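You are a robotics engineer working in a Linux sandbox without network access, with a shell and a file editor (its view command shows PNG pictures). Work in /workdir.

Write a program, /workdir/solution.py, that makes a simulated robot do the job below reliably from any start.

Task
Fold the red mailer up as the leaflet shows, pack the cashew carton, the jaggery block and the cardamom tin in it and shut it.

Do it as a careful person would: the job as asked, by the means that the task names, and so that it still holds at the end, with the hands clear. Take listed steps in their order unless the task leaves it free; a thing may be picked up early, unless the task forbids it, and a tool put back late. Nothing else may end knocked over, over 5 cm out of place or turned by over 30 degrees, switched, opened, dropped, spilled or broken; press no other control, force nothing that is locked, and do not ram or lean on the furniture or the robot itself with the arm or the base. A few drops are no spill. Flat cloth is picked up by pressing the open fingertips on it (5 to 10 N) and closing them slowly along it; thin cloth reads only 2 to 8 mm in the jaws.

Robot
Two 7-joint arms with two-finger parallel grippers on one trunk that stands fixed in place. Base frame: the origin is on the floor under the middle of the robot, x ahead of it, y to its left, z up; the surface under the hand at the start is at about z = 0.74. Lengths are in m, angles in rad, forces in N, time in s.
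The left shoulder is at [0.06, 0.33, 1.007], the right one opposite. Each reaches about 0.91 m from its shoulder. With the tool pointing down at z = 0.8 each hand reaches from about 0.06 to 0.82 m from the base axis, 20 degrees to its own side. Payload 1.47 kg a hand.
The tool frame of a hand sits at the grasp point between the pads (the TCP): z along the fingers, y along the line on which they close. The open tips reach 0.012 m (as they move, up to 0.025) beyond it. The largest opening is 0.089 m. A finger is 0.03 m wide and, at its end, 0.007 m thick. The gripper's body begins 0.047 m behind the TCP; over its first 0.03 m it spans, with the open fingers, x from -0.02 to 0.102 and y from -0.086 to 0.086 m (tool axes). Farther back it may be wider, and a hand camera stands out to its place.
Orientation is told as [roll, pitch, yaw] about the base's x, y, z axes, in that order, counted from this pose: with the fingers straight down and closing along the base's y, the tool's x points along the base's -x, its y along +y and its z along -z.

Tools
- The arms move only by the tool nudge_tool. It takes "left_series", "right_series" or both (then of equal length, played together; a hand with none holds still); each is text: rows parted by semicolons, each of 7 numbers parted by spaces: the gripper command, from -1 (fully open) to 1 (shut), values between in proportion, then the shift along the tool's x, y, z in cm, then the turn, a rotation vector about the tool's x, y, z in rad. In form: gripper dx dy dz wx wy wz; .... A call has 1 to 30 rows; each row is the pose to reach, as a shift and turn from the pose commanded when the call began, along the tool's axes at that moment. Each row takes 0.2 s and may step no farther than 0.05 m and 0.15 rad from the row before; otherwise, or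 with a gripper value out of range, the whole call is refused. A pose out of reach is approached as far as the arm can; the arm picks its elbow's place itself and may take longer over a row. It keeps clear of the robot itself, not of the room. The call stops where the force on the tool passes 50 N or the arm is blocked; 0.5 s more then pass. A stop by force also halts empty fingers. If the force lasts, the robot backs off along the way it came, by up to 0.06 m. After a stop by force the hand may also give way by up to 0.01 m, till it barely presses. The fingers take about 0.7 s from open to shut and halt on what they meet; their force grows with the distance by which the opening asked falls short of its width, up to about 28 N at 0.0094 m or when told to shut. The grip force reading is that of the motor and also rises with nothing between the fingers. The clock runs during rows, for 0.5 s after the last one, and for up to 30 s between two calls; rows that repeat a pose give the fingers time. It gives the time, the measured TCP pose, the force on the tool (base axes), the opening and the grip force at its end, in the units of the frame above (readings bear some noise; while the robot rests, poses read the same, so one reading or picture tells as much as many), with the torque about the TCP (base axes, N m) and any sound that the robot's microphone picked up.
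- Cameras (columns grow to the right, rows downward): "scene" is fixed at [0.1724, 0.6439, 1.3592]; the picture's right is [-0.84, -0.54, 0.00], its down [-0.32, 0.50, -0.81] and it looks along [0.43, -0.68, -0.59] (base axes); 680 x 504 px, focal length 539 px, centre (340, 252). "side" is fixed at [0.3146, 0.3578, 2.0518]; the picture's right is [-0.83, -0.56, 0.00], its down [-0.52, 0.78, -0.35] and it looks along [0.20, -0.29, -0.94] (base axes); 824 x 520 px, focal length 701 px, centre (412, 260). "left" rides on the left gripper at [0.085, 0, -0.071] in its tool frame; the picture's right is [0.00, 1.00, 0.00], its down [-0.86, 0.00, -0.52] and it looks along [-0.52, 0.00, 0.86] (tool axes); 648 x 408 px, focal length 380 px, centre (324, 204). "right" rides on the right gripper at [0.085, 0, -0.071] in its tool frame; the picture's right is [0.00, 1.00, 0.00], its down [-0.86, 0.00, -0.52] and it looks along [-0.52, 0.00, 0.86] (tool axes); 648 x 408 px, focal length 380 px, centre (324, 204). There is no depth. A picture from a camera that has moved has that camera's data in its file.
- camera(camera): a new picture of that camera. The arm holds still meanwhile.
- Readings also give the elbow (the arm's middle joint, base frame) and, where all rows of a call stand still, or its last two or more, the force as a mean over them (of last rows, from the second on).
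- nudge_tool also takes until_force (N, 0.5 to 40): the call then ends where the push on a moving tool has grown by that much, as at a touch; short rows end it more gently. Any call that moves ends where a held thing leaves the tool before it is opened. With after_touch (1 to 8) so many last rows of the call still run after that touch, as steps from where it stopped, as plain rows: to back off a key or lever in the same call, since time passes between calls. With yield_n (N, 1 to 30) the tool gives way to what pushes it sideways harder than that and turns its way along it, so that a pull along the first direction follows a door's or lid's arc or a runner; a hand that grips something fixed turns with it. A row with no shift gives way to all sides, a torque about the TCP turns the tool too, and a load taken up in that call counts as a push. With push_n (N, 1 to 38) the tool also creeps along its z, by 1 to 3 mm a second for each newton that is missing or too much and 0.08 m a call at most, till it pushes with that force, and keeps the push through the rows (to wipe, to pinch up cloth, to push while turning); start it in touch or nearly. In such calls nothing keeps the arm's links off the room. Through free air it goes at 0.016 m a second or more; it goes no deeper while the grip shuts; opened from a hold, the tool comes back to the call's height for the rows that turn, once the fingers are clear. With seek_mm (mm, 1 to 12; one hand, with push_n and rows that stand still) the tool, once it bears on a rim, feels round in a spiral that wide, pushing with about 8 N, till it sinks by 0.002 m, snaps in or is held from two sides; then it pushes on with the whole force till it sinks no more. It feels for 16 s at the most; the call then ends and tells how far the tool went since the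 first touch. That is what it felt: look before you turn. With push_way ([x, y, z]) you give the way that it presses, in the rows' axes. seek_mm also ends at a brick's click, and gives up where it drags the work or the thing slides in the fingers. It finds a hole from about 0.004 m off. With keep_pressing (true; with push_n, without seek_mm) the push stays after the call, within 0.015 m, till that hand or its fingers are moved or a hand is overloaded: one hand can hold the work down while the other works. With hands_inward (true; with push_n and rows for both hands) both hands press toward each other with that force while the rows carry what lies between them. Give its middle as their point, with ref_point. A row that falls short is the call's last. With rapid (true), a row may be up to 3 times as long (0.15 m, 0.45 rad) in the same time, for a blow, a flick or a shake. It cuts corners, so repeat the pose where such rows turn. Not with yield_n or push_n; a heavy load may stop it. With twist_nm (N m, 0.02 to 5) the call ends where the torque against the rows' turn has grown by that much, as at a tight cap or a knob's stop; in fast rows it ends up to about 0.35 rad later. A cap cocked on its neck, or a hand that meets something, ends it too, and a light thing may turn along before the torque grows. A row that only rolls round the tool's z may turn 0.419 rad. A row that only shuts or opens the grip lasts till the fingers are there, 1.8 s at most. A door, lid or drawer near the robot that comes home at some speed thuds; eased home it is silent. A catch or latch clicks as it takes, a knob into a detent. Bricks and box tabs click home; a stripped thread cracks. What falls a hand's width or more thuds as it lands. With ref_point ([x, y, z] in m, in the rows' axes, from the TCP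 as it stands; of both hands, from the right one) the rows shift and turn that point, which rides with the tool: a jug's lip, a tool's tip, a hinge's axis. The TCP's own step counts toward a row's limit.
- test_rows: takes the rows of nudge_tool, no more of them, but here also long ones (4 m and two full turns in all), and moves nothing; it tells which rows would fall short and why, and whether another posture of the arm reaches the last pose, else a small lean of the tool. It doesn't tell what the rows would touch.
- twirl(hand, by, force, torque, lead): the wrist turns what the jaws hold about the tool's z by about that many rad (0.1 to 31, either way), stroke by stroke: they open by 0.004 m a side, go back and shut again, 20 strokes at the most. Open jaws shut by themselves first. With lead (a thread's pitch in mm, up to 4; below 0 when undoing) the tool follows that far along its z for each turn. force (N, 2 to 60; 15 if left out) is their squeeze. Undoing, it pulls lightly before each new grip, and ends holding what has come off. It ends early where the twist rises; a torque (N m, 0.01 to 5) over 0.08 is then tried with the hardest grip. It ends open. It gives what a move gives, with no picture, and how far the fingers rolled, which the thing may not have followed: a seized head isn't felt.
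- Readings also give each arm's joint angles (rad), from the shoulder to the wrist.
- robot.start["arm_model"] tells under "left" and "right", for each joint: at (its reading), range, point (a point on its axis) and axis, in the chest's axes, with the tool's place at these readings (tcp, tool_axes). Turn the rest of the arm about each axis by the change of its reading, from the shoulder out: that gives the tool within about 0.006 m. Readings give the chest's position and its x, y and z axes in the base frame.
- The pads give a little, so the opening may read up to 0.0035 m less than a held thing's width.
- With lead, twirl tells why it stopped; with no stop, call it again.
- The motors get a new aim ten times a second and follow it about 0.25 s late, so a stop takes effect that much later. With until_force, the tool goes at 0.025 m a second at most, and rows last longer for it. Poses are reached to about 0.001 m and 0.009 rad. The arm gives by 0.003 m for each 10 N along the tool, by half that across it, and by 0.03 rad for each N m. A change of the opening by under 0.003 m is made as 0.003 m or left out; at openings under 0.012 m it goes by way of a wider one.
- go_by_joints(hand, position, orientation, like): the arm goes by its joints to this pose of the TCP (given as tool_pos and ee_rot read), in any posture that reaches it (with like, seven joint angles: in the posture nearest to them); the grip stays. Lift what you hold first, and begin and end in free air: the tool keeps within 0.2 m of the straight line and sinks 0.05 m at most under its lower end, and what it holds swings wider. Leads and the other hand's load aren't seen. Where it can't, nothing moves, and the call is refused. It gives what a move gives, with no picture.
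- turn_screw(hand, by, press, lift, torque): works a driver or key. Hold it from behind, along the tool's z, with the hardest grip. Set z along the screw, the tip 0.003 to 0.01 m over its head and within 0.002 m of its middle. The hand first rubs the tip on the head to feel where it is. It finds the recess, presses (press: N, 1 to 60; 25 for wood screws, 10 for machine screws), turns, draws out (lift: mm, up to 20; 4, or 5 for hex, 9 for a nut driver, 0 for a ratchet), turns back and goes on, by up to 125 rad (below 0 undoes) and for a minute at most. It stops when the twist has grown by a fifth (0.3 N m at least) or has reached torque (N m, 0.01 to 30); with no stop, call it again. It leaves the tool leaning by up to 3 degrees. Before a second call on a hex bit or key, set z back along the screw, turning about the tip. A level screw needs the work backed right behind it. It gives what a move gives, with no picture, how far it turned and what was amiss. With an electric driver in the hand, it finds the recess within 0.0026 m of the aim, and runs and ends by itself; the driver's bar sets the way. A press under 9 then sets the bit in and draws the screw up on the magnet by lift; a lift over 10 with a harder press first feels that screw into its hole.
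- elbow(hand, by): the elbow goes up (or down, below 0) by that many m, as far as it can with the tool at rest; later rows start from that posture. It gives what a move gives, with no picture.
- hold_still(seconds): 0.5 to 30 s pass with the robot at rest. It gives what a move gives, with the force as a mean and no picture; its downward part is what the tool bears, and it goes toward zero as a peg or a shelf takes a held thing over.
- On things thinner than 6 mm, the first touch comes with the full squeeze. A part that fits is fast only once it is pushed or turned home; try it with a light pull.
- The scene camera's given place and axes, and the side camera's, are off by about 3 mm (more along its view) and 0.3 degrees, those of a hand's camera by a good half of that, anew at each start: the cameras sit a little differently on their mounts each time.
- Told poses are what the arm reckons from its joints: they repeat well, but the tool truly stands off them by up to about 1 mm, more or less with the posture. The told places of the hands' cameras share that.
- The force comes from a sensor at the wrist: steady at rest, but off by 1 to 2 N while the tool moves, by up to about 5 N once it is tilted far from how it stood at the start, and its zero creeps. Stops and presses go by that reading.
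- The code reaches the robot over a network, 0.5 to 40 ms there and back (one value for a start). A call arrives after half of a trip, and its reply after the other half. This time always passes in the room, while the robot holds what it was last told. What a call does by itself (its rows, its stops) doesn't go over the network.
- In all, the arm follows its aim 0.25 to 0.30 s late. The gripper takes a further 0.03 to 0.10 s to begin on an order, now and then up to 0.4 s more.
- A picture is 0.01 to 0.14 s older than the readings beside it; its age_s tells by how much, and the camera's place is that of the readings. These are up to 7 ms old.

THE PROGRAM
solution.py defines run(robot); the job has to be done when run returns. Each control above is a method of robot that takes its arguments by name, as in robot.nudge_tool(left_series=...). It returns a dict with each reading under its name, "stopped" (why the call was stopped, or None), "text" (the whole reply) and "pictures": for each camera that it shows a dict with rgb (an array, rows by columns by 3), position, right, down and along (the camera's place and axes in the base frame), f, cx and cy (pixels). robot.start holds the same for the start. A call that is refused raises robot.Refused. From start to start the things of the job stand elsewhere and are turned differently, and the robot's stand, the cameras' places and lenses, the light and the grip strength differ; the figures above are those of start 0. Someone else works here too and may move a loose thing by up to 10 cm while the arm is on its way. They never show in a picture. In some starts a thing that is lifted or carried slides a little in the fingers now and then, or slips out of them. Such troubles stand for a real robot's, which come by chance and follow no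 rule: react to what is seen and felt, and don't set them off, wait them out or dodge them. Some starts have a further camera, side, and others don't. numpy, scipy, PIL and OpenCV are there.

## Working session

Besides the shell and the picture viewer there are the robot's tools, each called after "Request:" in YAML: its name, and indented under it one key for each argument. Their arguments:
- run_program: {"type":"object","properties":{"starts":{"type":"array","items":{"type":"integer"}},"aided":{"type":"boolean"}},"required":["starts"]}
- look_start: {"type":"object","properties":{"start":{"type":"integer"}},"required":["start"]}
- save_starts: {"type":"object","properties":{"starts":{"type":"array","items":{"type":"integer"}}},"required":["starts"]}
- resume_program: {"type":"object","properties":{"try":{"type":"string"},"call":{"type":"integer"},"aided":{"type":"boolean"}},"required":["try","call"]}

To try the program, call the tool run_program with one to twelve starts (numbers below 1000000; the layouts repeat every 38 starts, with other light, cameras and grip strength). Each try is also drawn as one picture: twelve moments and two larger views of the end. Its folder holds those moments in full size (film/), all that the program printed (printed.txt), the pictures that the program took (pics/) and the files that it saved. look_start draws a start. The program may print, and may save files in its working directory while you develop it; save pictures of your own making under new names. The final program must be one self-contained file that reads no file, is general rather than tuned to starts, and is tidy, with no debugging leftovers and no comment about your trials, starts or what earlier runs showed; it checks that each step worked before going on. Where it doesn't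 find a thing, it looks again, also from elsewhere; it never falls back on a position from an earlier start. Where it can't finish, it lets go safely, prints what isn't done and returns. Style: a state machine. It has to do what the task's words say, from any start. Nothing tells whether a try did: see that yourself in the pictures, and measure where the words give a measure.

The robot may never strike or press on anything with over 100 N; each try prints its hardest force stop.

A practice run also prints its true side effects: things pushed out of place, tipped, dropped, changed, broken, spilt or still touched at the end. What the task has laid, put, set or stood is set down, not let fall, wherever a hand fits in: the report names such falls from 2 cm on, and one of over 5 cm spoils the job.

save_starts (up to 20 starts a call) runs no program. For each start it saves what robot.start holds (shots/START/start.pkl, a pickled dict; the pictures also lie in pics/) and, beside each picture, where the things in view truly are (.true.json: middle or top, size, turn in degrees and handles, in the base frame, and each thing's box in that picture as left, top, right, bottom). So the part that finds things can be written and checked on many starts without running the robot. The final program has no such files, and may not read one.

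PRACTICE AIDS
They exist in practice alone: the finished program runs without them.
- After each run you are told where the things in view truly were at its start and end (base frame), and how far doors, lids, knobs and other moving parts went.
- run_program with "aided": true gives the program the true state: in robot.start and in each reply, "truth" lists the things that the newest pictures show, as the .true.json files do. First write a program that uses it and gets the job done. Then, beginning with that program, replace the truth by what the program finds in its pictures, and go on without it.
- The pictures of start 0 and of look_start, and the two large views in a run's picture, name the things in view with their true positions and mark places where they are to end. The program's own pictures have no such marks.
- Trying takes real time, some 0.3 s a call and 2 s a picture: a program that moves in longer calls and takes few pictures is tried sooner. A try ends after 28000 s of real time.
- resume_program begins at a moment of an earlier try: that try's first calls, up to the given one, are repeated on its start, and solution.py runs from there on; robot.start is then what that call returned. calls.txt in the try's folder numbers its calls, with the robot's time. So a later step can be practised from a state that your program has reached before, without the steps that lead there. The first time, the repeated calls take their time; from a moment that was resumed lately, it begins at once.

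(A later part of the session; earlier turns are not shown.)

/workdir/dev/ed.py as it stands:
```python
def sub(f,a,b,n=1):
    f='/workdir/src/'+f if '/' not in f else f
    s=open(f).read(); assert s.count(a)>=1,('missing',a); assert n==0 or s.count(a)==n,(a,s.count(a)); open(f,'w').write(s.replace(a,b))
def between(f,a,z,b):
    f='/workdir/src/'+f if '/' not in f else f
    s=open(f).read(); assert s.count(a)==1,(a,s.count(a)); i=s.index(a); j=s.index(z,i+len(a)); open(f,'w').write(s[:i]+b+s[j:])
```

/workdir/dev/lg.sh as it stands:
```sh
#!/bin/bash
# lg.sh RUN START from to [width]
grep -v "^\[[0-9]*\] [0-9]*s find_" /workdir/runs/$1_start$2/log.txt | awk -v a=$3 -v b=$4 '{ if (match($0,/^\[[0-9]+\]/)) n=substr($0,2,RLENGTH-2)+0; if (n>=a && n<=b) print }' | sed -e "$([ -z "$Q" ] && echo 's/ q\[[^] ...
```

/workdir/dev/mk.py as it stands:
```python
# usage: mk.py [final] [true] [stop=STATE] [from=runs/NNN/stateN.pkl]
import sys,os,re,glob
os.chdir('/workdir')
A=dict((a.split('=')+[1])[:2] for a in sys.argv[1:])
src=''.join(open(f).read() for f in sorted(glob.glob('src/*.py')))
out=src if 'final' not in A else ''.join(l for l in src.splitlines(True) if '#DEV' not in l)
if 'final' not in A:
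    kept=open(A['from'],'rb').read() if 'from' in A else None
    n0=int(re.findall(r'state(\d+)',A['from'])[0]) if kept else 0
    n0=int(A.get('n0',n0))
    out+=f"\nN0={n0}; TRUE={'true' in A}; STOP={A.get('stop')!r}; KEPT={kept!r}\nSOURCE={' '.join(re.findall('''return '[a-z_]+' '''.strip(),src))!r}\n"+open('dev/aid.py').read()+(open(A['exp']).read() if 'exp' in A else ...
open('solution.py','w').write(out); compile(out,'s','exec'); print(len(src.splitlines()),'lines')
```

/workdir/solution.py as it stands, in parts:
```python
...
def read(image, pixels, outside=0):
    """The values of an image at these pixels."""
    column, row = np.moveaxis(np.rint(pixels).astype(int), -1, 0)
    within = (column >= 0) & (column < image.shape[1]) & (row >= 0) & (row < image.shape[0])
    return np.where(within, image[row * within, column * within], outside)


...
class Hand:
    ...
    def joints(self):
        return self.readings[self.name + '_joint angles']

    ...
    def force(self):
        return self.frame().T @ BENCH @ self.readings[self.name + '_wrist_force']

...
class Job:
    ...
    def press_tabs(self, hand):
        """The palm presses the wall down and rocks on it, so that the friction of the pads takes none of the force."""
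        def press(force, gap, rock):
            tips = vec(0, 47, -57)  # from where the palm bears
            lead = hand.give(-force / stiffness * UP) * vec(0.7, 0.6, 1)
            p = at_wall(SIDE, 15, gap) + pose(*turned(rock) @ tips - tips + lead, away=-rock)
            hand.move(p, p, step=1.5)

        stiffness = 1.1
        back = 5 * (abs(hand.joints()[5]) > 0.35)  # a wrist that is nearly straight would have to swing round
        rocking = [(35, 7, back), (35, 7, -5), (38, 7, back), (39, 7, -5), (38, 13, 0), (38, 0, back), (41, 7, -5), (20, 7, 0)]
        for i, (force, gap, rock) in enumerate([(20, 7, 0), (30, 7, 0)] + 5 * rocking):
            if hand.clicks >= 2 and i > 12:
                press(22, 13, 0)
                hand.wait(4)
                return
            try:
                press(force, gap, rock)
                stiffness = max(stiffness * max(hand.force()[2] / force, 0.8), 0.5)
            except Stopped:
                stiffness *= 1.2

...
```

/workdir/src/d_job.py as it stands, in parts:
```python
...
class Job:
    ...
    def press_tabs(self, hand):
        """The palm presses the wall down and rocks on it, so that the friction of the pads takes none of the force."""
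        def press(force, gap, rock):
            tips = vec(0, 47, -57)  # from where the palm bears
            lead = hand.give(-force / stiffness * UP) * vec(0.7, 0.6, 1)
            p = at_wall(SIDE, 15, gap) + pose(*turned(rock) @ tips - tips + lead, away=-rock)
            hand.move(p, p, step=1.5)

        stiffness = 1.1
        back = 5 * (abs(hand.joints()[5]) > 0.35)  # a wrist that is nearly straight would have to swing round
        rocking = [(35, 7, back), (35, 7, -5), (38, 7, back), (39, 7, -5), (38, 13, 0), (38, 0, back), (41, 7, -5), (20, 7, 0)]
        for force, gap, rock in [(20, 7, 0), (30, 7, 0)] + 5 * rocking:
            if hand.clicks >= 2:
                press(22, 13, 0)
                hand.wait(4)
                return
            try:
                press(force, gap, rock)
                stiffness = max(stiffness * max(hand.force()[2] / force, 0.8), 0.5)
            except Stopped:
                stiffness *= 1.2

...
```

```bash
cd /workdir && Q=1 dev/lg.sh 063 13 238 256 250
```

```text
[238] 492s roll_wall<close_left_wall l[90. 15. 16.9][0 0 -20] F[-1. -1.6 4.7] w9.2 q[0.2 0.2 -0. 2.5 -0.8 0.1 -2.1] m[-1 -1 0] lT=58
[239] 494s press<press_tabs l[89.4 15. 16.1][0 0 -20] F[-0.7 0.5 17.8] w9.5 q[0.2 0.2 -0. 2.5 -0.8 0.1 -2.1] m[0 -1 0] lT=60 lI=119
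[240] 496s press<press_tabs l[89.1 14.3 13.3][0 0 -20] F[-0.7 1.5 29.4] w9.5 q[0.2 0.2 -0. 2.5 -0.8 0.1 -2.2] !!heard: click, click m[0 -1 0] lT=81 lI=99
[241] 497s press<press_tabs l[88.9 14. 12.5][0 0 -19] F[0.4 4.4 33.5] w9.5 q[0.2 0.2 0. 2.5 -0.8 0.1 -2.2] m[0 -1 0] lT=86 lI=94
[242] 499s press<press_tabs l[89.1 10.7 10.2][0 0 -16] F[-1.3 -1.9 31.1] w9.5 q[0. 0.3 0.1 2.5 -0.6 0.2 -2.3] m[0 -1 0]
[243] 500s press<press_tabs l[89.5 10. 9.9][0 -1 -16] F[-3.2 -0.9 6.] w9.2 q[0. 0.3 0.1 2.5 -0.6 0.2 -2.3] !!stopped in row 4 (left hand): the force on the tool passed its limit at 67 N (the readings are from after the stop); the commanded pose is no
[244] 504s press<press_tabs l[90.2 10.5 9.2][0 0 -16] F[-2.1 -1.2 39.1] w9.5 q[0. 0.3 0.2 2.5 -0.6 0.2 -2.3] m[-1 -1 0]
[245] 506s press<press_tabs l[94.4 14.1 13.][0 -2 -20] F[-2.1 -0.6 5.7] w18.7 q[0.2 0.2 -0. 2.5 -0.8 0.1 -2.1] !!stopped in row 6 (left hand): the force on the tool passed its limit at 57 N (the readings are from after the stop); the commanded pose i
[246] 509s press<press_tabs l[92.1 14.6 13.][0 0 -20] F[2.9 1.1 36.] w9.5 q[0.2 0.2 -0. 2.5 -0.8 0.1 -2.1] m[-3 -1 0] tilt1
[247] 511s press<press_tabs l[92. 11.5 10.1][0 0 -17] F[1.4 -3.3 35.5] w9.5 q[0. 0.3 0.1 2.5 -0.7 0.2 -2.3] m[-3 0 0] tilt1
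[248] 514s press<press_tabs l[95.2 11.4 12.5][0 0 -19] F[-14. 4.5 36.8] w10.5 q[0.1 0.2 0.1 2.5 -0.8 0.1 -2.1] m[-5 1 1] tilt2
[249] 514s press<press_tabs l[95.6 11.2 12.4][0 0 -19] F[-12.2 2.6 35.6] w10.5 q[0.1 0.2 0.1 2.5 -0.8 0.1 -2.1] m[-5 0 1] tilt2
[250] 516s press<press_tabs l[93.4 10.8 10.5][0 0 -17] F[2.7 -3.2 18.3] w9.5 q[0. 0.2 0.1 2.5 -0.7 0.2 -2.3] m[-4 -1 0] tilt1
[251] 518s press<press_tabs l[95.4 11.9 12.2][1 0 -20] F[-17. 5.7 43.4] w9.9 q[0.1 0.2 0. 2.5 -0.8 0.1 -2.1] m[-5 0 1] tilt2 lT=94 lI=86
[252] 520s press<press_tabs l[92.9 13.8 13.2][0 0 -21] F[3.2 -1.2 17.4] w12.9 q[0.2 0.2 -0. 2.5 -0.9 0.1 -2.1] m[-4 -1 0] tilt1
[253] 524s wait<press_tabs m[-3 -1 0] tilt1
[254] 525s roll_wall<close_left_wall l[91.5 14.1 17.][0 0 -21] F[0.2 -0.3 -0.2] w12.9 q[0.2 0.2 -0. 2.5 -0.9 0.1 -2.1] m[-3 1 0] tilt1
[255] 527s roll_wall<close_left_wall l[90. -5.5 103.3][0 0 -20] F[0. -0.2 -0.4] w36.0 q[0.1 -0.1 0.2 2.6 -0.3 0.3 -2.5] m[-3 0 0] tilt1
[256] 529s release<close_left_wall r[85.9 -13.3 111.][0 -1 -5] F[-0.5 0. 0.4] w29.6 q[0.6 0.4 0.1 1.8 -0.1 0.9 -2.4] m[-3 0 0] rT=84
```

```bash
cd /workdir && cat > /tmp/e.py <<'E'
import sys; sys.path.insert(0,'dev')
from ed import *
s=open('src/d_job.py').read()
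a=s.index("        back = 5 * (abs(hand.joints()"); z=s.index("        for force, gap, rock in [(20, 7, 0)")
s=s[:a]+"""        rocking = [(35, 7, 5), (35, 7, -5), (37, 7, 5), (39, 7, -5), (36, 13, 0), (36, 0, 5), (41, 7, -5), (15, 7, 0)]
        if abs(hand.joints()[5]) < 0.3:  # a nearly straight wrist jerks if it rocks back under load
            rocking = [(36, 7, 0), (38, 7, -5), (8, 7, -5), (8, 7, 0), (38, 13, 0), (38, 0, 0), (41, 7, 0)]
"""+s[z:]
s=s.replace("""                stiffness = max(stiffness * max(hand.force()[2] / force, 0.8), 0.5)
""","""                if force >= 20:
                    stiffness = max(stiffness * max(hand.force()[2] / force, 0.8), 0.5)
""")
open('src/d_job.py','w').write(s)
E
python3 /tmp/e.py && python3 dev/mk.py from=runs/060_start13/state214.pkl stop=pack && python3 - <<'E'
s=open('solution.py').read()
a="""        for force, gap, rock in [(20, 7, 0), (30, 7, 0)] + 5 * rocking:
            if hand.clicks >= 2:"""
assert a in s
s=s.replace(a,"""        for i, (force, gap, rock) in enumerate([(20, 7, 0), (30, 7, 0)] + 5 * rocking):
            if hand.clicks >= 2 and i > 15:""")
open('solution.py','w').write(s)
E
grep "^## >>" runs/060_start4/log.txt | grep close_right
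```

```text
1535 lines
## >> close_right_wall [176] 351s
```

Request:
resume_program:
  try: "060_start13"
  call: 214
  aided: true

```text
start 13: the program ran to its end; ended at 540 s after 50 calls; force stops 3, the hardest at 56 N; side effects: none; picture: runs/064_start13/film.png
truly, at the start (base frame, m): red mailer middle [0.579, 0.25, 0.741], turned -35.0 degrees; cashew carton middle [0.618, -0.158, 0.758], turned -80.0 degrees; red mailer inside top [0.581, 0.253, 0.743], turned -35.0 degrees; jaggery block middle [0.526, -0.179, 0.758], turned -73.0 degrees; cardamom tin middle [0.711, -0.137, 0.758], turned -77.0 degrees; red mailer left front ear middle [0.431, 0.24, 0.741], turned to -0.0 degrees (shut 90.0, open 0.0); goods board middle [0.618, -0.158, 0.744], turned -77.0 degrees; red mailer left outer wall middle [0.474, 0.322, 0.741], turned to -0.0 degrees (shut 90.0, open 0.0); red mailer left wall top middle [0.443, 0.343, 0.741], turned to 0.0 degrees (shut 90.0, open 0.0); red mailer front wall middle [0.526, 0.173, 0.741], turned to 0.0 degrees (shut 90.0, open 0.0); red mailer left inner wall middle [0.413, 0.364, 0.741], turned to 0.0 degrees (shut 90.0, open 0.0); red mailer left back ear middle [0.535, 0.391, 0.741], turned to 0.0 degrees (shut 90.0, open 0.0); red mailer back wall middle [0.631, 0.326, 0.741], turned to -0.0 degrees (shut 90.0, open 0.0); red mailer right front ear middle [0.622, 0.108, 0.741], turned to -0.0 degrees (shut 90.0, open 0.0); red mailer right outer wall middle [0.684, 0.177, 0.741], turned to -0.0 degrees (shut 90.0, open 0.0)
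truly, at the end (base frame, m): red mailer middle [0.512, 0.134, 0.741], turned -85.0 degrees; cashew carton middle [0.618, -0.158, 0.758], turned -80.0 degrees; red mailer inside top [0.516, 0.134, 0.743], turned -85.0 degrees; jaggery block middle [0.526, -0.179, 0.758], turned -73.0 degrees; cardamom tin middle [0.711, -0.137, 0.758], turned -77.0 degrees; red mailer left lid wing middle [0.564, 0.246, 0.867], turned to 0.3 degrees (shut 90.0, open 0.0); red mailer right lid wing middle [0.582, 0.032, 0.867], turned to -0.1 degrees (shut 90.0, open 0.0); red mailer tuck flap middle [0.576, 0.139, 0.955], turned to -0.2 degrees (shut 90.0, open 0.0); red mailer right wall top middle [0.519, 0.044, 0.81], turned to 84.4 degrees (shut 90.0, open 0.0); red mailer left wall top middle [0.505, 0.224, 0.809], turned to 93.3 degrees (shut 90.0, open 0.0); red mailer lid middle [0.573, 0.139, 0.867], turned to -1.1 degrees (shut 90.0, open 0.0); red mailer right front ear middle [0.487, 0.041, 0.774], turned to 89.5 degrees (shut 90.0, open 0.0); red mailer left front ear middle [0.472, 0.221, 0.774], turned to 89.5 degrees (shut 90.0, open 0.0); red mailer right inner wall middle [0.519, 0.048, 0.777], turned to 94.9 degrees (shut 90.0, open 0.0); red mailer right outer wall middle [0.52, 0.041, 0.776], turned to 89.6 degrees (shut 90.0, open 0.0); red mailer left outer wall middle [0.504, 0.227, 0.776], turned to 89.6 degrees (shut 90.0, open 0.0)
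truly, parts that move: red mailer left front ear turns from 90 (shut) to 0 (open) degrees: -0 at the start, -0 to 90.2 on the way, 89.5 at the end; red mailer left outer wall turns from 90 (shut) to 0 (open) degrees: -0 at the start, -0 to 90.5 on the way, 89.6 at the end; red mailer left wall top turns from 90 (shut) to 0 (open) degrees: 0 at the start, -2.8 to 94.8 on the way, 93.3 at the end; red mailer front wall turns from 90 (shut) to 0 (open) degrees: 0 at the start, 0 to 90.8 on the way, 90.6 at the end; red mailer left inner wall turns from 90 (shut) to 0 (open) degrees: 0 at the start, 0 to 140.5 on the way, 86.1 at the end; red mailer left back ear turns from 90 (shut) to 0 (open) degrees: 0 at the start, 0 to 90.1 on the way, 89.5 at the end; red mailer back wall turns from 90 (shut) to 0 (open) degrees: -0 at the start, -0 to 89.4 on the way, 89.4 at the end; red mailer right front ear turns from 90 (shut) to 0 (open) degrees: -0 at the start, -0 to 90 on the way, 89.5 at the end
The mailer is folded, packed and shut.
end F=91 B=90 lfe=90 lbe=90 lO=90 lT=93 lI=86 rfe=90 rO=90 rT=84 lW=0 L=-1 rbe=90 K=-0 rI=95 rW=-0
```

```bash
cd /workdir && Q=1 dev/lg.sh 064 13 238 258 200
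```

```text
[238] 491s roll_wall<close_left_wall l[90.3 14.5 16.8][0 0 -20] F[-2.5 -0.9 5.] w9.2 q[0.2 0.2 -0. 2.5 -0.8 0.1 -2.2] m[-1 -1 0] lT=57 lI=122
[239] 494s press<press_tabs l[89.5 14.7 15.9][0 0 -20] F[-1.4 0.2 20.3] w9.5 q[0.2 0.2 -0. 2.5 -0.8 0.1 -2.1] m[0 -1 0] lT=62 lI=118
[240] 496s press<press_tabs l[89.5 14. 13.4][0 0 -20] F[-1. 0.5 26.7] w9.5 q[0.2 0.2 -0. 2.5 -0.8 0.1 -2.1] !!heard: click, click m[0 -1 0] lT=81 lI=100
[241] 497s press<press_tabs l[89.2 13.7 12.5][0 0 -19] F[-1.2 3.6 34.7] w9.5 q[0.2 0.2 -0. 2.5 -0.8 0.1 -2.2] m[0 -1 0] lT=86 lI=94
[242] 499s press<press_tabs l[89.4 9.9 9.6][0 0 -16] F[-0.5 -2.6 33.9] w9.5 q[0. 0.3 0.2 2.5 -0.6 0.2 -2.3] m[0 -1 0]
[243] 502s press<press_tabs l[89.5 8.7 8.9][0 0 -15] F[-2.8 -0.1 5.9] w9.5 q[0. 0.3 0.2 2.5 -0.6 0.2 -2.4] m[0 -1 0]
[244] 504s press<press_tabs l[89.9 10.8 11.7][0 0 -18] F[-0.7 1.4 11.6] w9.5 q[0.1 0.2 0.1 2.5 -0.7 0.1 -2.2] m[-1 -1 0] tilt1
[245] 507s press<press_tabs l[91.9 12.5 11.5][0 -1 -18] F[-2.3 -0.3 4.9] w19.7 q[0.1 0.2 0.1 2.5 -0.7 0.2 -2.2] !!stopped in row 14 (left hand): the force on the tool passed its limit at 51 N (the rea
[246] 510s press<press_tabs l[91. 14.7 13.1][1 0 -19] F[-2.2 0.4 7.] w9.2 q[0.1 0.2 0. 2.5 -0.8 0.1 -2.1] !!stopped in row 11 (left hand): the force on the tool passed its limit at 56 N (the readings 
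[247] 513s press<press_tabs l[93.8 13.1 12.7][0 0 -20] F[-15.3 7.5 45.7] w9.9 q[0.1 0.2 0. 2.5 -0.9 0.1 -2.1] m[-4 0 1] tilt1
[248] 515s press<press_tabs l[93.2 12.5 12.2][0 0 -20] F[0.6 6.4 34.7] w9.5 q[0.1 0.2 0. 2.5 -0.8 0.1 -2.1] m[-4 -1 0] tilt1
[249] 517s press<press_tabs l[92.7 10.3 10.8][0 0 -17] F[2.2 -2.4 25.4] w9.5 q[0. 0.2 0.1 2.5 -0.7 0.2 -2.2] m[-3 -1 0] tilt1
[250] 519s press<press_tabs l[92.3 9.3 9.9][0 0 -16] F[0.1 1.8 5.6] w9.5 q[0. 0.3 0.2 2.5 -0.6 0.2 -2.3] m[-3 0 0] tilt1
[251] 521s press<press_tabs l[92.3 10. 11.8][-1 -1 -19] F[1.8 3.9 16.8] w9.9 q[0.1 0.2 0.1 2.5 -0.8 0.1 -2.2] m[-3 0 0] tilt2 F=88
[252] 524s press<press_tabs l[94.7 12.4 12.1][0 -1 -19] F[-1.6 -1.2 5.2] w20.1 q[0.1 0.2 0.1 2.5 -0.8 0.1 -2.1] !!stopped in row 11 (left hand): the force on the tool passed its limit at 53 N (the rea
[253] 526s press<press_tabs l[93.9 14. 13.][1 1 -21] F[-11.7 6.2 43.5] w9.9 q[0.1 0.2 0. 2.5 -0.9 0.1 -2.] m[-4 0 1] tilt2
[254] 527s press<press_tabs l[94.2 13.7 13.][1 1 -21] F[-8.8 4. 42.3] w9.9 q[0.1 0.2 0. 2.5 -0.9 0.1 -2.] m[-4 0 1] tilt2
[255] 529s press<press_tabs l[93.3 13.6 13.4][0 0 -21] F[3.5 -1.3 19.] w11.9 q[0.1 0.2 -0. 2.5 -0.9 0.1 -2.] m[-4 0 1] tilt2
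[256] 533s wait<press_tabs m[-3 0 1] tilt2
[257] 534s roll_wall<close_left_wall l[91.9 14.5 17.4][0 0 -21] F[1.7 0.2 -0.8] w12.2 q[0.2 0.2 -0. 2.5 -0.9 0.1 -2.] m[-4 1 1] tilt1
[258] 537s roll_wall<close_left_wall l[91.3 -7.5 102.4][0 0 -21] F[0. -0.2 -0.5] w36.4 q[0.1 -0.1 0.2 2.6 -0.3 0.3 -2.5] m[-4 1 1] tilt2
```

```bash
cd /workdir && cat > /tmp/e.py <<'E'
import sys; sys.path.insert(0,'dev')
from ed import *
sub('src/d_job.py',"[(36, 7, 0), (38, 7, -5), (8, 7, -5), (8, 7, 0), (38, 13, 0), (38, 0, 0), (41, 7, 0)]","[(36, 7, 0), (36, 13, 0), (37, 0, 0), (40, 7, 0), (39, 7, -5), (8, 13, -5), (8, 13, 0), (25, 7, 0)]")
E
python3 /tmp/e.py && python3 dev/mk.py
```

```text
1535 lines
```

Request:
run_program:
  starts: [43,82,122,162,201,240,280,321,360,401,440]
  aided: true

```text
start 43: the program ran to its end; ended at 788 s after 419 calls; force stops 0; side effects: none; picture: runs/065_start43/film.png
truly, at the start (base frame, m): red mailer middle [0.49, 0.022, 0.741], turned -107.0 degrees; cashew carton middle [0.565, -0.359, 0.758], turned 44.0 degrees; red mailer inside top [0.494, 0.021, 0.743], turned -107.0 degrees; jaggery block middle [0.635, -0.424, 0.758], turned 51.0 degrees; cardamom tin middle [0.495, -0.295, 0.758], turned 47.0 degrees; red mailer back wall middle [0.579, -0.006, 0.741], turned to -0.0 degrees (shut 90.0, open 0.0); goods board middle [0.565, -0.359, 0.744], turned 47.0 degrees; red mailer right back ear middle [0.542, -0.117, 0.741], turned to 0.0 degrees (shut 90.0, open 0.0); red mailer left back ear middle [0.612, 0.105, 0.741], turned to 0.0 degrees (shut 90.0, open 0.0); red mailer right outer wall middle [0.452, -0.1, 0.741], turned to -0.0 degrees (shut 90.0, open 0.0); red mailer lid middle [0.666, -0.033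, 0.741], turned to -0.0 degrees (shut 90.0, open 0.0); red mailer front wall middle [0.401, 0.05, 0.741], turned to 0.0 degrees (shut 90.0, open 0.0); red mailer left outer wall middle [0.528, 0.144, 0.741], turned to -0.0 degrees (shut 90.0, open 0.0); red mailer right wall top middle [0.44, -0.135, 0.741], turned to 0.0 degrees (shut 90.0, open 0.0); red mailer right lid wing middle [0.634, -0.136, 0.741], turned to 0.0 degrees (shut 90.0, open 0.0); red mailer left lid wing middle [0.698, 0.069, 0.741], turned to 0.0 degrees (shut 90.0, open 0.0)
truly, at the end (base frame, m): red mailer middle [0.549, 0.08, 0.741], turned -86.0 degrees; red mailer left wall top middle [0.543, 0.17, 0.81], turned to 86.1 degrees (shut 90.0, open 0.0); red mailer left lid wing middle [0.545, 0.162, 0.782], turned to 89.1 degrees (shut 90.0, open 0.0); red mailer left outer wall middle [0.543, 0.173, 0.776], turned to 89.6 degrees (shut 90.0, open 0.0); red mailer left inner wall middle [0.543, 0.166, 0.776], turned to 93.2 degrees (shut 90.0, open 0.0); red mailer right wall top middle [0.554, -0.01, 0.81], turned to 83.3 degrees (shut 90.0, open 0.0); red mailer lid middle [0.549, 0.08, 0.807], turned to 91.2 degrees (shut 90.0, open 0.0); red mailer right front ear middle [0.521, -0.012, 0.775], turned to 89.5 degrees (shut 90.0, open 0.0); red mailer right lid wing middle [0.555, -0.003, 0.782], turned to 89.1 degrees (shut 90.0, open 0.0); red mailer right inner wall middle [0.554, -0.007, 0.777], turned to 96.1 degrees (shut 90.0, open 0.0); red mailer right outer wall middle [0.554, -0.014, 0.776], turned to 89.6 degrees (shut 90.0, open 0.0); red mailer tuck flap middle [0.492, 0.076, 0.774], turned to 88.5 degrees (shut 90.0, open 0.0); red mailer front wall middle [0.489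, 0.076, 0.775], turned to 89.2 degrees (shut 90.0, open 0.0); red mailer back wall middle [0.607, 0.083, 0.776], turned to 91.1 degrees (shut 90.0, open 0.0); blue napkin middle [0.742, 0.469, 0.754], its own corners [[0.764, 0.5, 0.741], [0.817, 0.448, 0.742], [0.79, 0.417, 0.749], [0.65, 0.552, 0.741]], 33% lying open; goods board middle [0.565, -0.359, 0.744], turned 47.0 degrees
truly, parts that move: red mailer back wall turns from 90 (shut) to 0 (open) degrees: -0 at the start, -0 to 91.1 on the way, 91.1 at the end; red mailer right back ear turns from 90 (shut) to 0 (open) degrees: 0 at the start, -6.8 to 148.4 on the way, 89.5 at the end; red mailer left back ear turns from 90 (shut) to 0 (open) degrees: 0 at the start, -6.8 to 149.7 on the way, 89.5 at the end; red mailer right outer wall turns from 90 (shut) to 0 (open) degrees: -0 at the start, -0.4 to 90.5 on the way, 89.6 at the end; red mailer lid turns from 90 (shut) to 0 (open) degrees: -0 at the start, -6.3 to 91.2 on the way, 91.2 at the end; red mailer front wall turns from 90 (shut) to 0 (open) degrees: 0 at the start, 0 to 138.1 on the way, 89.2 at the end; red mailer left outer wall turns from 90 (shut) to 0 (open) degrees: -0 at the start, -0 to 90.5 on the way, 89.6 at the end; red mailer right wall top turns from 90 (shut) to 0 (open) degrees: 0 at the start, -2.7 to 87.7 on the way, 83.3 at the end
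pack: the jaggery block is not between the fingers
The mailer is folded, packed and shut.
end F=89 lfe=90 lO=90 lT=86 lI=93 rbe=90 rO=90 rT=83 rI=96 rW=89 B=91 rfe=90 L=91 lbe=90 lW=89 K=88

start 82: the program ran to its end; ended at 731 s after 391 calls; force stops 0; side effects: none; picture: runs/065_start82/film.png
truly, at the start (base frame, m): red mailer middle [0.449, 0.205, 0.741], turned -86.0 degrees; cashew carton middle [0.645, -0.242, 0.758], turned 166.0 degrees; red mailer inside top [0.453, 0.205, 0.743], turned -86.0 degrees; jaggery block middle [0.663, -0.148, 0.758], turned 173.0 degrees; cardamom tin middle [0.628, -0.335, 0.758], turned 169.0 degrees; red mailer right outer wall middle [0.458, 0.078, 0.741], turned to -0.0 degrees (shut 90.0, open 0.0); red mailer right front ear middle [0.366, 0.083, 0.741], turned to -0.0 degrees (shut 90.0, open 0.0); red mailer front wall middle [0.357, 0.199, 0.741], turned to 0.0 degrees (shut 90.0, open 0.0); red mailer right wall top middle [0.46, 0.04, 0.741], turned to 0.0 degrees (shut 90.0, open 0.0); red mailer right back ear middle [0.549, 0.095, 0.741], turned to 0.0 degrees (shut 90.0, open 0.0); red mailer back wall middle [0.542, 0.211, 0.741], turned to -0.0 degrees (shut 90.0, open 0.0); red mailer right inner wall middle [0.463, 0.004, 0.741], turned to 0.0 degrees (shut 90.0, open 0.0); red mailer left outer wall middle [0.44, 0.332, 0.741], turned to -0.0 degrees (shut 90.0, open 0.0); red mailer left front ear middle [0.35, 0.315, 0.741], turned to -0.0 degrees (shut 90.0, open 0.0); red mailer right lid wing middle [0.641, 0.11, 0.741], turned to 0.0 degrees (shut 90.0, open 0.0); red mailer left back ear middle [0.533, 0.327, 0.741], turned to 0.0 degrees (shut 90.0, open 0.0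)
truly, at the end (base frame, m): red mailer left wall top middle [0.554, 0.219, 0.81], turned to 84.5 degrees (shut 90.0, open 0.0); red mailer left lid wing middle [0.555, 0.211, 0.782], turned to 89.1 degrees (shut 90.0, open 0.0); red mailer left outer wall middle [0.553, 0.222, 0.776], turned to 89.6 degrees (shut 90.0, open 0.0); red mailer left inner wall middle [0.554, 0.215, 0.777], turned to 94.9 degrees (shut 90.0, open 0.0); red mailer right wall top middle [0.565, 0.039, 0.81], turned to 80.5 degrees (shut 90.0, open 0.0); red mailer lid middle [0.559, 0.129, 0.807], turned to 91.2 degrees (shut 90.0, open 0.0); red mailer right front ear middle [0.532, 0.037, 0.775], turned to 89.5 degrees (shut 90.0, open 0.0); red mailer right lid wing middle [0.565, 0.047, 0.782], turned to 89.1 degrees (shut 90.0, open 0.0); red mailer tuck flap middle [0.503, 0.126, 0.774], turned to 88.4 degrees (shut 90.0, open 0.0); red mailer front wall middle [0.5, 0.125, 0.775], turned to 89.2 degrees (shut 90.0, open 0.0); red mailer right inner wall middle [0.564, 0.043, 0.777], turned to 98.8 degrees (shut 90.0, open 0.0); red mailer right outer wall middle [0.565, 0.036, 0.776], turned to 89.7 degrees (shut 90.0, open 0.0); red mailer back wall middle [0.617, 0.132, 0.776], turned to 91.1 degrees (shut 90.0, open 0.0); blue napkin middle [0.692, 0.519, 0.754], its own corners [[0.714, 0.55, 0.741], [0.767, 0.498, 0.742], [0.74, 0.467, 0.749], [0.6, 0.602, 0.741]], 33% lying open; goods board middle [0.645, -0.242, 0.744], turned 169.0 degrees
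truly, parts that move: red mailer right outer wall turns from 90 (shut) to 0 (open) degrees: -0 at the start, -0.3 to 90.5 on the way, 89.7 at the end; red mailer right front ear turns from 90 (shut) to 0 (open) degrees: -0 at the start, -2.8 to 152.8 on the way, 89.5 at the end; red mailer front wall turns from 90 (shut) to 0 (open) degrees: 0 at the start, 0 to 135.9 on the way, 89.2 at the end; red mailer right wall top turns from 90 (shut) to 0 (open) degrees: 0 at the start, -2.6 to 84.7 on the way, 80.5 at the end; red mailer right back ear turns from 90 (shut) to 0 (open) degrees: 0 at the start, -7 to 149.2 on the way, 89.5 at the end; red mailer back wall turns from 90 (shut) to 0 (open) degrees: -0 at the start, -0 to 91.1 on the way, 91.1 at the end; red mailer right inner wall turns from 90 (shut) to 0 (open) degrees: 0 at the start, 0 to 140.3 on the way, 98.8 at the end; red mailer left outer wall turns from 90 (shut) to 0 (open) degrees: -0 at the start, -0 to 90.5 on the way, 89.6 at the end
The mailer is folded, packed and shut.
end F=89 B=91 lfe=90 lbe=90 lO=90 lT=84 rfe=90 rbe=90 rO=90 rT=80 rI=99 L=91 rW=89 lI=95 K=88 lW=89

start 122: the program ran to its end; ended at 758 s after 391 calls; force stops 0; side effects: none; picture: runs/065_start122/film.png
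truly, at the start (base frame, m): red mailer middle [0.537, 0.168, 0.741], turned -70.0 degrees; cashew carton middle [0.575, -0.195, 0.758], turned -128.0 degrees; red mailer inside top [0.541, 0.169, 0.743], turned -70.0 degrees; jaggery block middle [0.498, -0.141, 0.758], turned -121.0 degrees; cardamom tin middle [0.653, -0.25, 0.758], turned -125.0 degrees; red mailer front wall middle [0.45, 0.136, 0.741], turned to 0.0 degrees (shut 90.0, open 0.0); red mailer left front ear middle [0.412, 0.246, 0.741], turned to -0.0 degrees (shut 90.0, open 0.0); red mailer left outer wall middle [0.494, 0.288, 0.741], turned to -0.0 degrees (shut 90.0, open 0.0); red mailer left wall top middle [0.481, 0.323, 0.741], turned to 0.0 degrees (shut 90.0, open 0.0); red mailer right front ear middle [0.491, 0.027, 0.741], turned to -0.0 degrees (shut 90.0, open 0.0); red mailer left inner wall middle [0.469, 0.357, 0.741], turned to 0.0 degrees (shut 90.0, open 0.0); red mailer back wall middle [0.625, 0.199, 0.741], turned to -0.0 degrees (shut 90.0, open 0.0); red mailer right outer wall middle [0.581, 0.048, 0.741], turned to -0.0 degrees (shut 90.0, open 0.0); red mailer left back ear middle [0.584, 0.308, 0.741], turned to 0.0 degrees (shut 90.0, open 0.0); red mailer right wall top middle [0.594, 0.013, 0.741], turned to 0.0 degrees (shut 90.0, open 0.0); goods board middle [0.575, -0.195, 0.744], turned -125.0 degrees
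truly, at the end (base frame, m): red mailer middle [0.56, 0.173, 0.741], turned -86.0 degrees; red mailer left wall top middle [0.553, 0.263, 0.81], turned to 87.9 degrees (shut 90.0, open 0.0); red mailer left lid wing middle [0.554, 0.255, 0.782], turned to 89.1 degrees (shut 90.0, open 0.0); red mailer left outer wall middle [0.553, 0.266, 0.776], turned to 89.6 degrees (shut 90.0, open 0.0); red mailer left inner wall middle [0.553, 0.259, 0.776], turned to 91.5 degrees (shut 90.0, open 0.0); red mailer right wall top middle [0.567, 0.083, 0.81], turned to 83.1 degrees (shut 90.0, open 0.0); red mailer lid middle [0.56, 0.173, 0.807], turned to 91.2 degrees (shut 90.0, open 0.0); red mailer right front ear middle [0.534, 0.081, 0.775], turned to 89.5 degrees (shut 90.0, open 0.0); red mailer right lid wing middle [0.567, 0.091, 0.782], turned to 89.1 degrees (shut 90.0, open 0.0); red mailer tuck flap middle [0.504, 0.169, 0.774], turned to 88.4 degrees (shut 90.0, open 0.0); red mailer front wall middle [0.501, 0.169, 0.775], turned to 89.2 degrees (shut 90.0, open 0.0); red mailer right inner wall middle [0.566, 0.087, 0.777], turned to 96.3 degrees (shut 90.0, open 0.0); red mailer right outer wall middle [0.567, 0.08, 0.776], turned to 89.6 degrees (shut 90.0, open 0.0); red mailer back wall middle [0.618, 0.178, 0.776], turned to 91.1 degrees (shut 90.0, open 0.0); goods board middle [0.575, -0.195, 0.744], turned -125.0 degrees; blue napkin middle [0.792, 0.619, 0.754], its own corners [[0.814, 0.65, 0.741], [0.867, 0.598, 0.742], [0.84, 0.567, 0.749], [0.7, 0.702, 0.741]], 33% lying open
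truly, parts that move: red mailer front wall turns from 90 (shut) to 0 (open) degrees: 0 at the start, 0 to 137.9 on the way, 89.2 at the end; red mailer left front ear turns from 90 (shut) to 0 (open) degrees: -0 at the start, -6.2 to 153.8 on the way, 89.5 at the end; red mailer left outer wall turns from 90 (shut) to 0 (open) degrees: -0 at the start, -0 to 90.4 on the way, 89.6 at the end; red mailer left wall top turns from 90 (shut) to 0 (open) degrees: 0 at the start, -2.9 to 90.2 on the way, 87.9 at the end; red mailer right front ear turns from 90 (shut) to 0 (open) degrees: -0 at the start, -6.2 to 153.7 on the way, 89.5 at the end; red mailer left inner wall turns from 90 (shut) to 0 (open) degrees: 0 at the start, 0 to 140.3 on the way, 91.5 at the end; red mailer back wall turns from 90 (shut) to 0 (open) degrees: -0 at the start, -0 to 91.1 on the way, 91.1 at the end; red mailer right outer wall turns from 90 (shut) to 0 (open) degrees: -0 at the start, -0.1 to 90.5 on the way, 89.6 at the end
The mailer is folded, packed and shut.
end F=89 B=91 lfe=90 lbe=90 lO=90 lT=88 lI=92 rfe=90 rO=90 rT=83 L=91 lW=89 rbe=90 rI=96 K=88 rW=89

start 162: the program ran to its end; ended at 758 s after 402 calls; force stops 0; side effects: none; picture: runs/065_start162/film.png
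truly, at the start (base frame, m): red mailer middle [0.433, 0.117, 0.741], turned -126.0 degrees; cashew carton middle [0.534, -0.223, 0.758], turned -72.0 degrees; red mailer inside top [0.436, 0.115, 0.743], turned -126.0 degrees; jaggery block middle [0.446, -0.257, 0.758], turned -65.0 degrees; cardamom tin middle [0.623, -0.189, 0.758], turned -69.0 degrees; goods board middle [0.534, -0.223, 0.744], turned -69.0 degrees; red mailer right outer wall middle [0.359, 0.014, 0.741], turned to -0.0 degrees (shut 90.0, open 0.0); red mailer right front ear middle [0.291, 0.076, 0.741], turned to -0.0 degrees (shut 90.0, open 0.0); red mailer front wall middle [0.358, 0.171, 0.741], turned to 0.0 degrees (shut 90.0, open 0.0); red mailer right lid wing middle [0.521, -0.077, 0.741], turned to 0.0 degrees (shut 90.0, open 0.0); red mailer right wall top middle [0.337, -0.017, 0.741], turned to 0.0 degrees (shut 90.0, open 0.0); red mailer right back ear middle [0.44, -0.03, 0.741], turned to 0.0 degrees (shut 90.0, open 0.0); red mailer back wall middle [0.509, 0.063, 0.741], turned to -0.0 degrees (shut 90.0, open 0.0); red mailer right inner wall middle [0.316, -0.046, 0.741], turned to 0.0 degrees (shut 90.0, open 0.0); red mailer left outer wall middle [0.507, 0.221, 0.741], turned to -0.0 degrees (shut 90.0, open 0.0); red mailer left front ear middle [0.426, 0.265, 0.741], turned to -0.0 degrees (shut 90.0, open 0.0)
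truly, at the end (base frame, m): red mailer middle [0.555, 0.1, 0.741], turned -86.0 degrees; red mailer left wall top middle [0.549, 0.19, 0.81], turned to 88.8 degrees (shut 90.0, open 0.0); red mailer left lid wing middle [0.551, 0.182, 0.782], turned to 89.1 degrees (shut 90.0, open 0.0); red mailer left outer wall middle [0.549, 0.193, 0.776], turned to 89.6 degrees (shut 90.0, open 0.0); red mailer left inner wall middle [0.549, 0.186, 0.776], turned to 90.6 degrees (shut 90.0, open 0.0); red mailer right wall top middle [0.561, 0.01, 0.81], turned to 83.5 degrees (shut 90.0, open 0.0); red mailer lid middle [0.555, 0.1, 0.807], turned to 91.2 degrees (shut 90.0, open 0.0); red mailer right front ear middle [0.528, 0.008, 0.775], turned to 89.5 degrees (shut 90.0, open 0.0); red mailer right lid wing middle [0.562, 0.018, 0.782], turned to 89.1 degrees (shut 90.0, open 0.0); red mailer right inner wall middle [0.561, 0.014, 0.777], turned to 95.9 degrees (shut 90.0, open 0.0); red mailer right outer wall middle [0.561, 0.007, 0.776], turned to 89.6 degrees (shut 90.0, open 0.0); red mailer tuck flap middle [0.499, 0.096, 0.774], turned to 88.5 degrees (shut 90.0, open 0.0); red mailer front wall middle [0.496, 0.096, 0.775], turned to 89.2 degrees (shut 90.0, open 0.0); red mailer back wall middle [0.613, 0.104, 0.776], turned to 91.1 degrees (shut 90.0, open 0.0); goods board middle [0.534, -0.223, 0.744], turned -69.0 degrees; blue napkin middle [0.692, 0.519, 0.754], its own corners [[0.714, 0.55, 0.741], [0.767, 0.498, 0.742], [0.74, 0.467, 0.749], [0.6, 0.602, 0.741]], 33% lying open
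truly, parts that move: red mailer right outer wall turns from 90 (shut) to 0 (open) degrees: -0 at the start, -0.3 to 90.5 on the way, 89.6 at the end; red mailer right front ear turns from 90 (shut) to 0 (open) degrees: -0 at the start, -8.4 to 151.9 on the way, 89.5 at the end; red mailer front wall turns from 90 (shut) to 0 (open) degrees: 0 at the start, 0 to 139 on the way, 89.2 at the end; red mailer right lid wing turns from 90 (shut) to 0 (open) degrees: 0 at the start, -0.6 to 96.9 on the way, 89.1 at the end; red mailer right wall top turns from 90 (shut) to 0 (open) degrees: 0 at the start, -2.7 to 87.4 on the way, 83.5 at the end; red mailer right back ear turns from 90 (shut) to 0 (open) degrees: 0 at the start, -7.6 to 150 on the way, 89.5 at the end; red mailer back wall turns from 90 (shut) to 0 (open) degrees: -0 at the start, -0 to 91.1 on the way, 91.1 at the end; red mailer right inner wall turns from 90 (shut) to 0 (open) degrees: 0 at the start, 0 to 140.6 on the way, 95.9 at the end
The mailer is folded, packed and shut.
end F=89 B=91 lfe=90 lO=90 lT=89 lI=91 rfe=90 rbe=90 rI=96 rW=89 rO=90 rT=84 L=91 lbe=90 K=88 lW=89

start 201: the program ran to its end; ended at 752 s after 388 calls; force stops 0; side effects: none; picture: runs/065_start201/film.png
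truly, at the start (base frame, m): red mailer middle [0.511, 0.171, 0.741], turned -104.0 degrees; cashew carton middle [0.538, -0.137, 0.758], turned -69.0 degrees; red mailer inside top [0.514, 0.17, 0.743], turned -104.0 degrees; jaggery block middle [0.451, -0.176, 0.758], turned -62.0 degrees; cardamom tin middle [0.625, -0.098, 0.758], turned -66.0 degrees; red mailer front wall middle [0.421, 0.193, 0.741], turned to 0.0 degrees (shut 90.0, open 0.0); goods board middle [0.538, -0.137, 0.744], turned -66.0 degrees; red mailer right front ear middle [0.393, 0.08, 0.741], turned to -0.0 degrees (shut 90.0, open 0.0); red mailer right outer wall middle [0.479, 0.047, 0.741], turned to -0.0 degrees (shut 90.0, open 0.0); red mailer left front ear middle [0.45, 0.306, 0.741], turned to -0.0 degrees (shut 90.0, open 0.0); red mailer right wall top middle [0.47, 0.011, 0.741], turned to 0.0 degrees (shut 90.0, open 0.0); red mailer back wall middle [0.601, 0.148, 0.741], turned to -0.0 degrees (shut 90.0, open 0.0); red mailer left outer wall middle [0.542, 0.294, 0.741], turned to -0.0 degrees (shut 90.0, open 0.0); red mailer right inner wall middle [0.461, -0.025, 0.741], turned to 0.0 degrees (shut 90.0, open 0.0); red mailer right back ear middle [0.571, 0.035, 0.741], turned to 0.0 degrees (shut 90.0, open 0.0); red mailer left wall top middle [0.551, 0.331, 0.741], turned to 0.0 degrees (shut 90.0, open 0.0)
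truly, at the end (base frame, m): red mailer middle [0.544, 0.2, 0.741], turned -85.0 degrees; red mailer left wall top middle [0.537, 0.29, 0.81], turned to 84.5 degrees (shut 90.0, open 0.0); red mailer left lid wing middle [0.539, 0.282, 0.782], turned to 89.1 degrees (shut 90.0, open 0.0); red mailer left outer wall middle [0.537, 0.293, 0.776], turned to 89.6 degrees (shut 90.0, open 0.0); red mailer left inner wall middle [0.537, 0.286, 0.777], turned to 94.9 degrees (shut 90.0, open 0.0); red mailer right wall top middle [0.551, 0.11, 0.81], turned to 83.8 degrees (shut 90.0, open 0.0); red mailer lid middle [0.545, 0.2, 0.807], turned to 91.2 degrees (shut 90.0, open 0.0); red mailer right front ear middle [0.519, 0.107, 0.775], turned to 89.5 degrees (shut 90.0, open 0.0); red mailer right lid wing middle [0.552, 0.118, 0.782], turned to 89.1 degrees (shut 90.0, open 0.0); red mailer right inner wall middle [0.551, 0.114, 0.777], turned to 95.6 degrees (shut 90.0, open 0.0); red mailer right outer wall middle [0.552, 0.107, 0.776], turned to 89.6 degrees (shut 90.0, open 0.0); red mailer back wall middle [0.602, 0.205, 0.776], turned to 91.1 degrees (shut 90.0, open 0.0); red mailer tuck flap middle [0.488, 0.195, 0.774], turned to 88.5 degrees (shut 90.0, open 0.0); red mailer front wall middle [0.485, 0.195, 0.775], turned to 89.2 degrees (shut 90.0, open 0.0); goods board middle [0.538, -0.137, 0.744], turned -66.0 degrees; blue napkin middle [0.692, 0.619, 0.754], its own corners [[0.714, 0.65, 0.741], [0.767, 0.598, 0.742], [0.74, 0.567, 0.749], [0.6, 0.702, 0.741]], 33% lying open
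truly, parts that move: red mailer front wall turns from 90 (shut) to 0 (open) degrees: 0 at the start, 0 to 138 on the way, 89.2 at the end; red mailer right front ear turns from 90 (shut) to 0 (open) degrees: -0 at the start, -6.4 to 152.6 on the way, 89.5 at the end; red mailer right outer wall turns from 90 (shut) to 0 (open) degrees: -0 at the start, -0.2 to 90.4 on the way, 89.6 at the end; red mailer left front ear turns from 90 (shut) to 0 (open) degrees: -0 at the start, -6.4 to 152.6 on the way, 89.5 at the end; red mailer right wall top turns from 90 (shut) to 0 (open) degrees: 0 at the start, -2.6 to 88.1 on the way, 83.8 at the end; red mailer back wall turns from 90 (shut) to 0 (open) degrees: -0 at the start, -0 to 91.1 on the way, 91.1 at the end; red mailer left outer wall turns from 90 (shut) to 0 (open) degrees: -0 at the start, -0 to 90.5 on the way, 89.6 at the end; red mailer right inner wall turns from 90 (shut) to 0 (open) degrees: 0 at the start, 0 to 139.8 on the way, 95.6 at the end
The mailer is folded, packed and shut.
end F=89 B=91 lfe=90 lO=90 lT=84 rfe=90 rbe=90 rO=90 rT=84 rI=96 lI=95 rW=89 L=91 lbe=90 lW=89 K=88

start 240: the program ran to its end; ended at 736 s after 396 calls; force stops 0; side effects: none; picture: runs/065_start240/film.png
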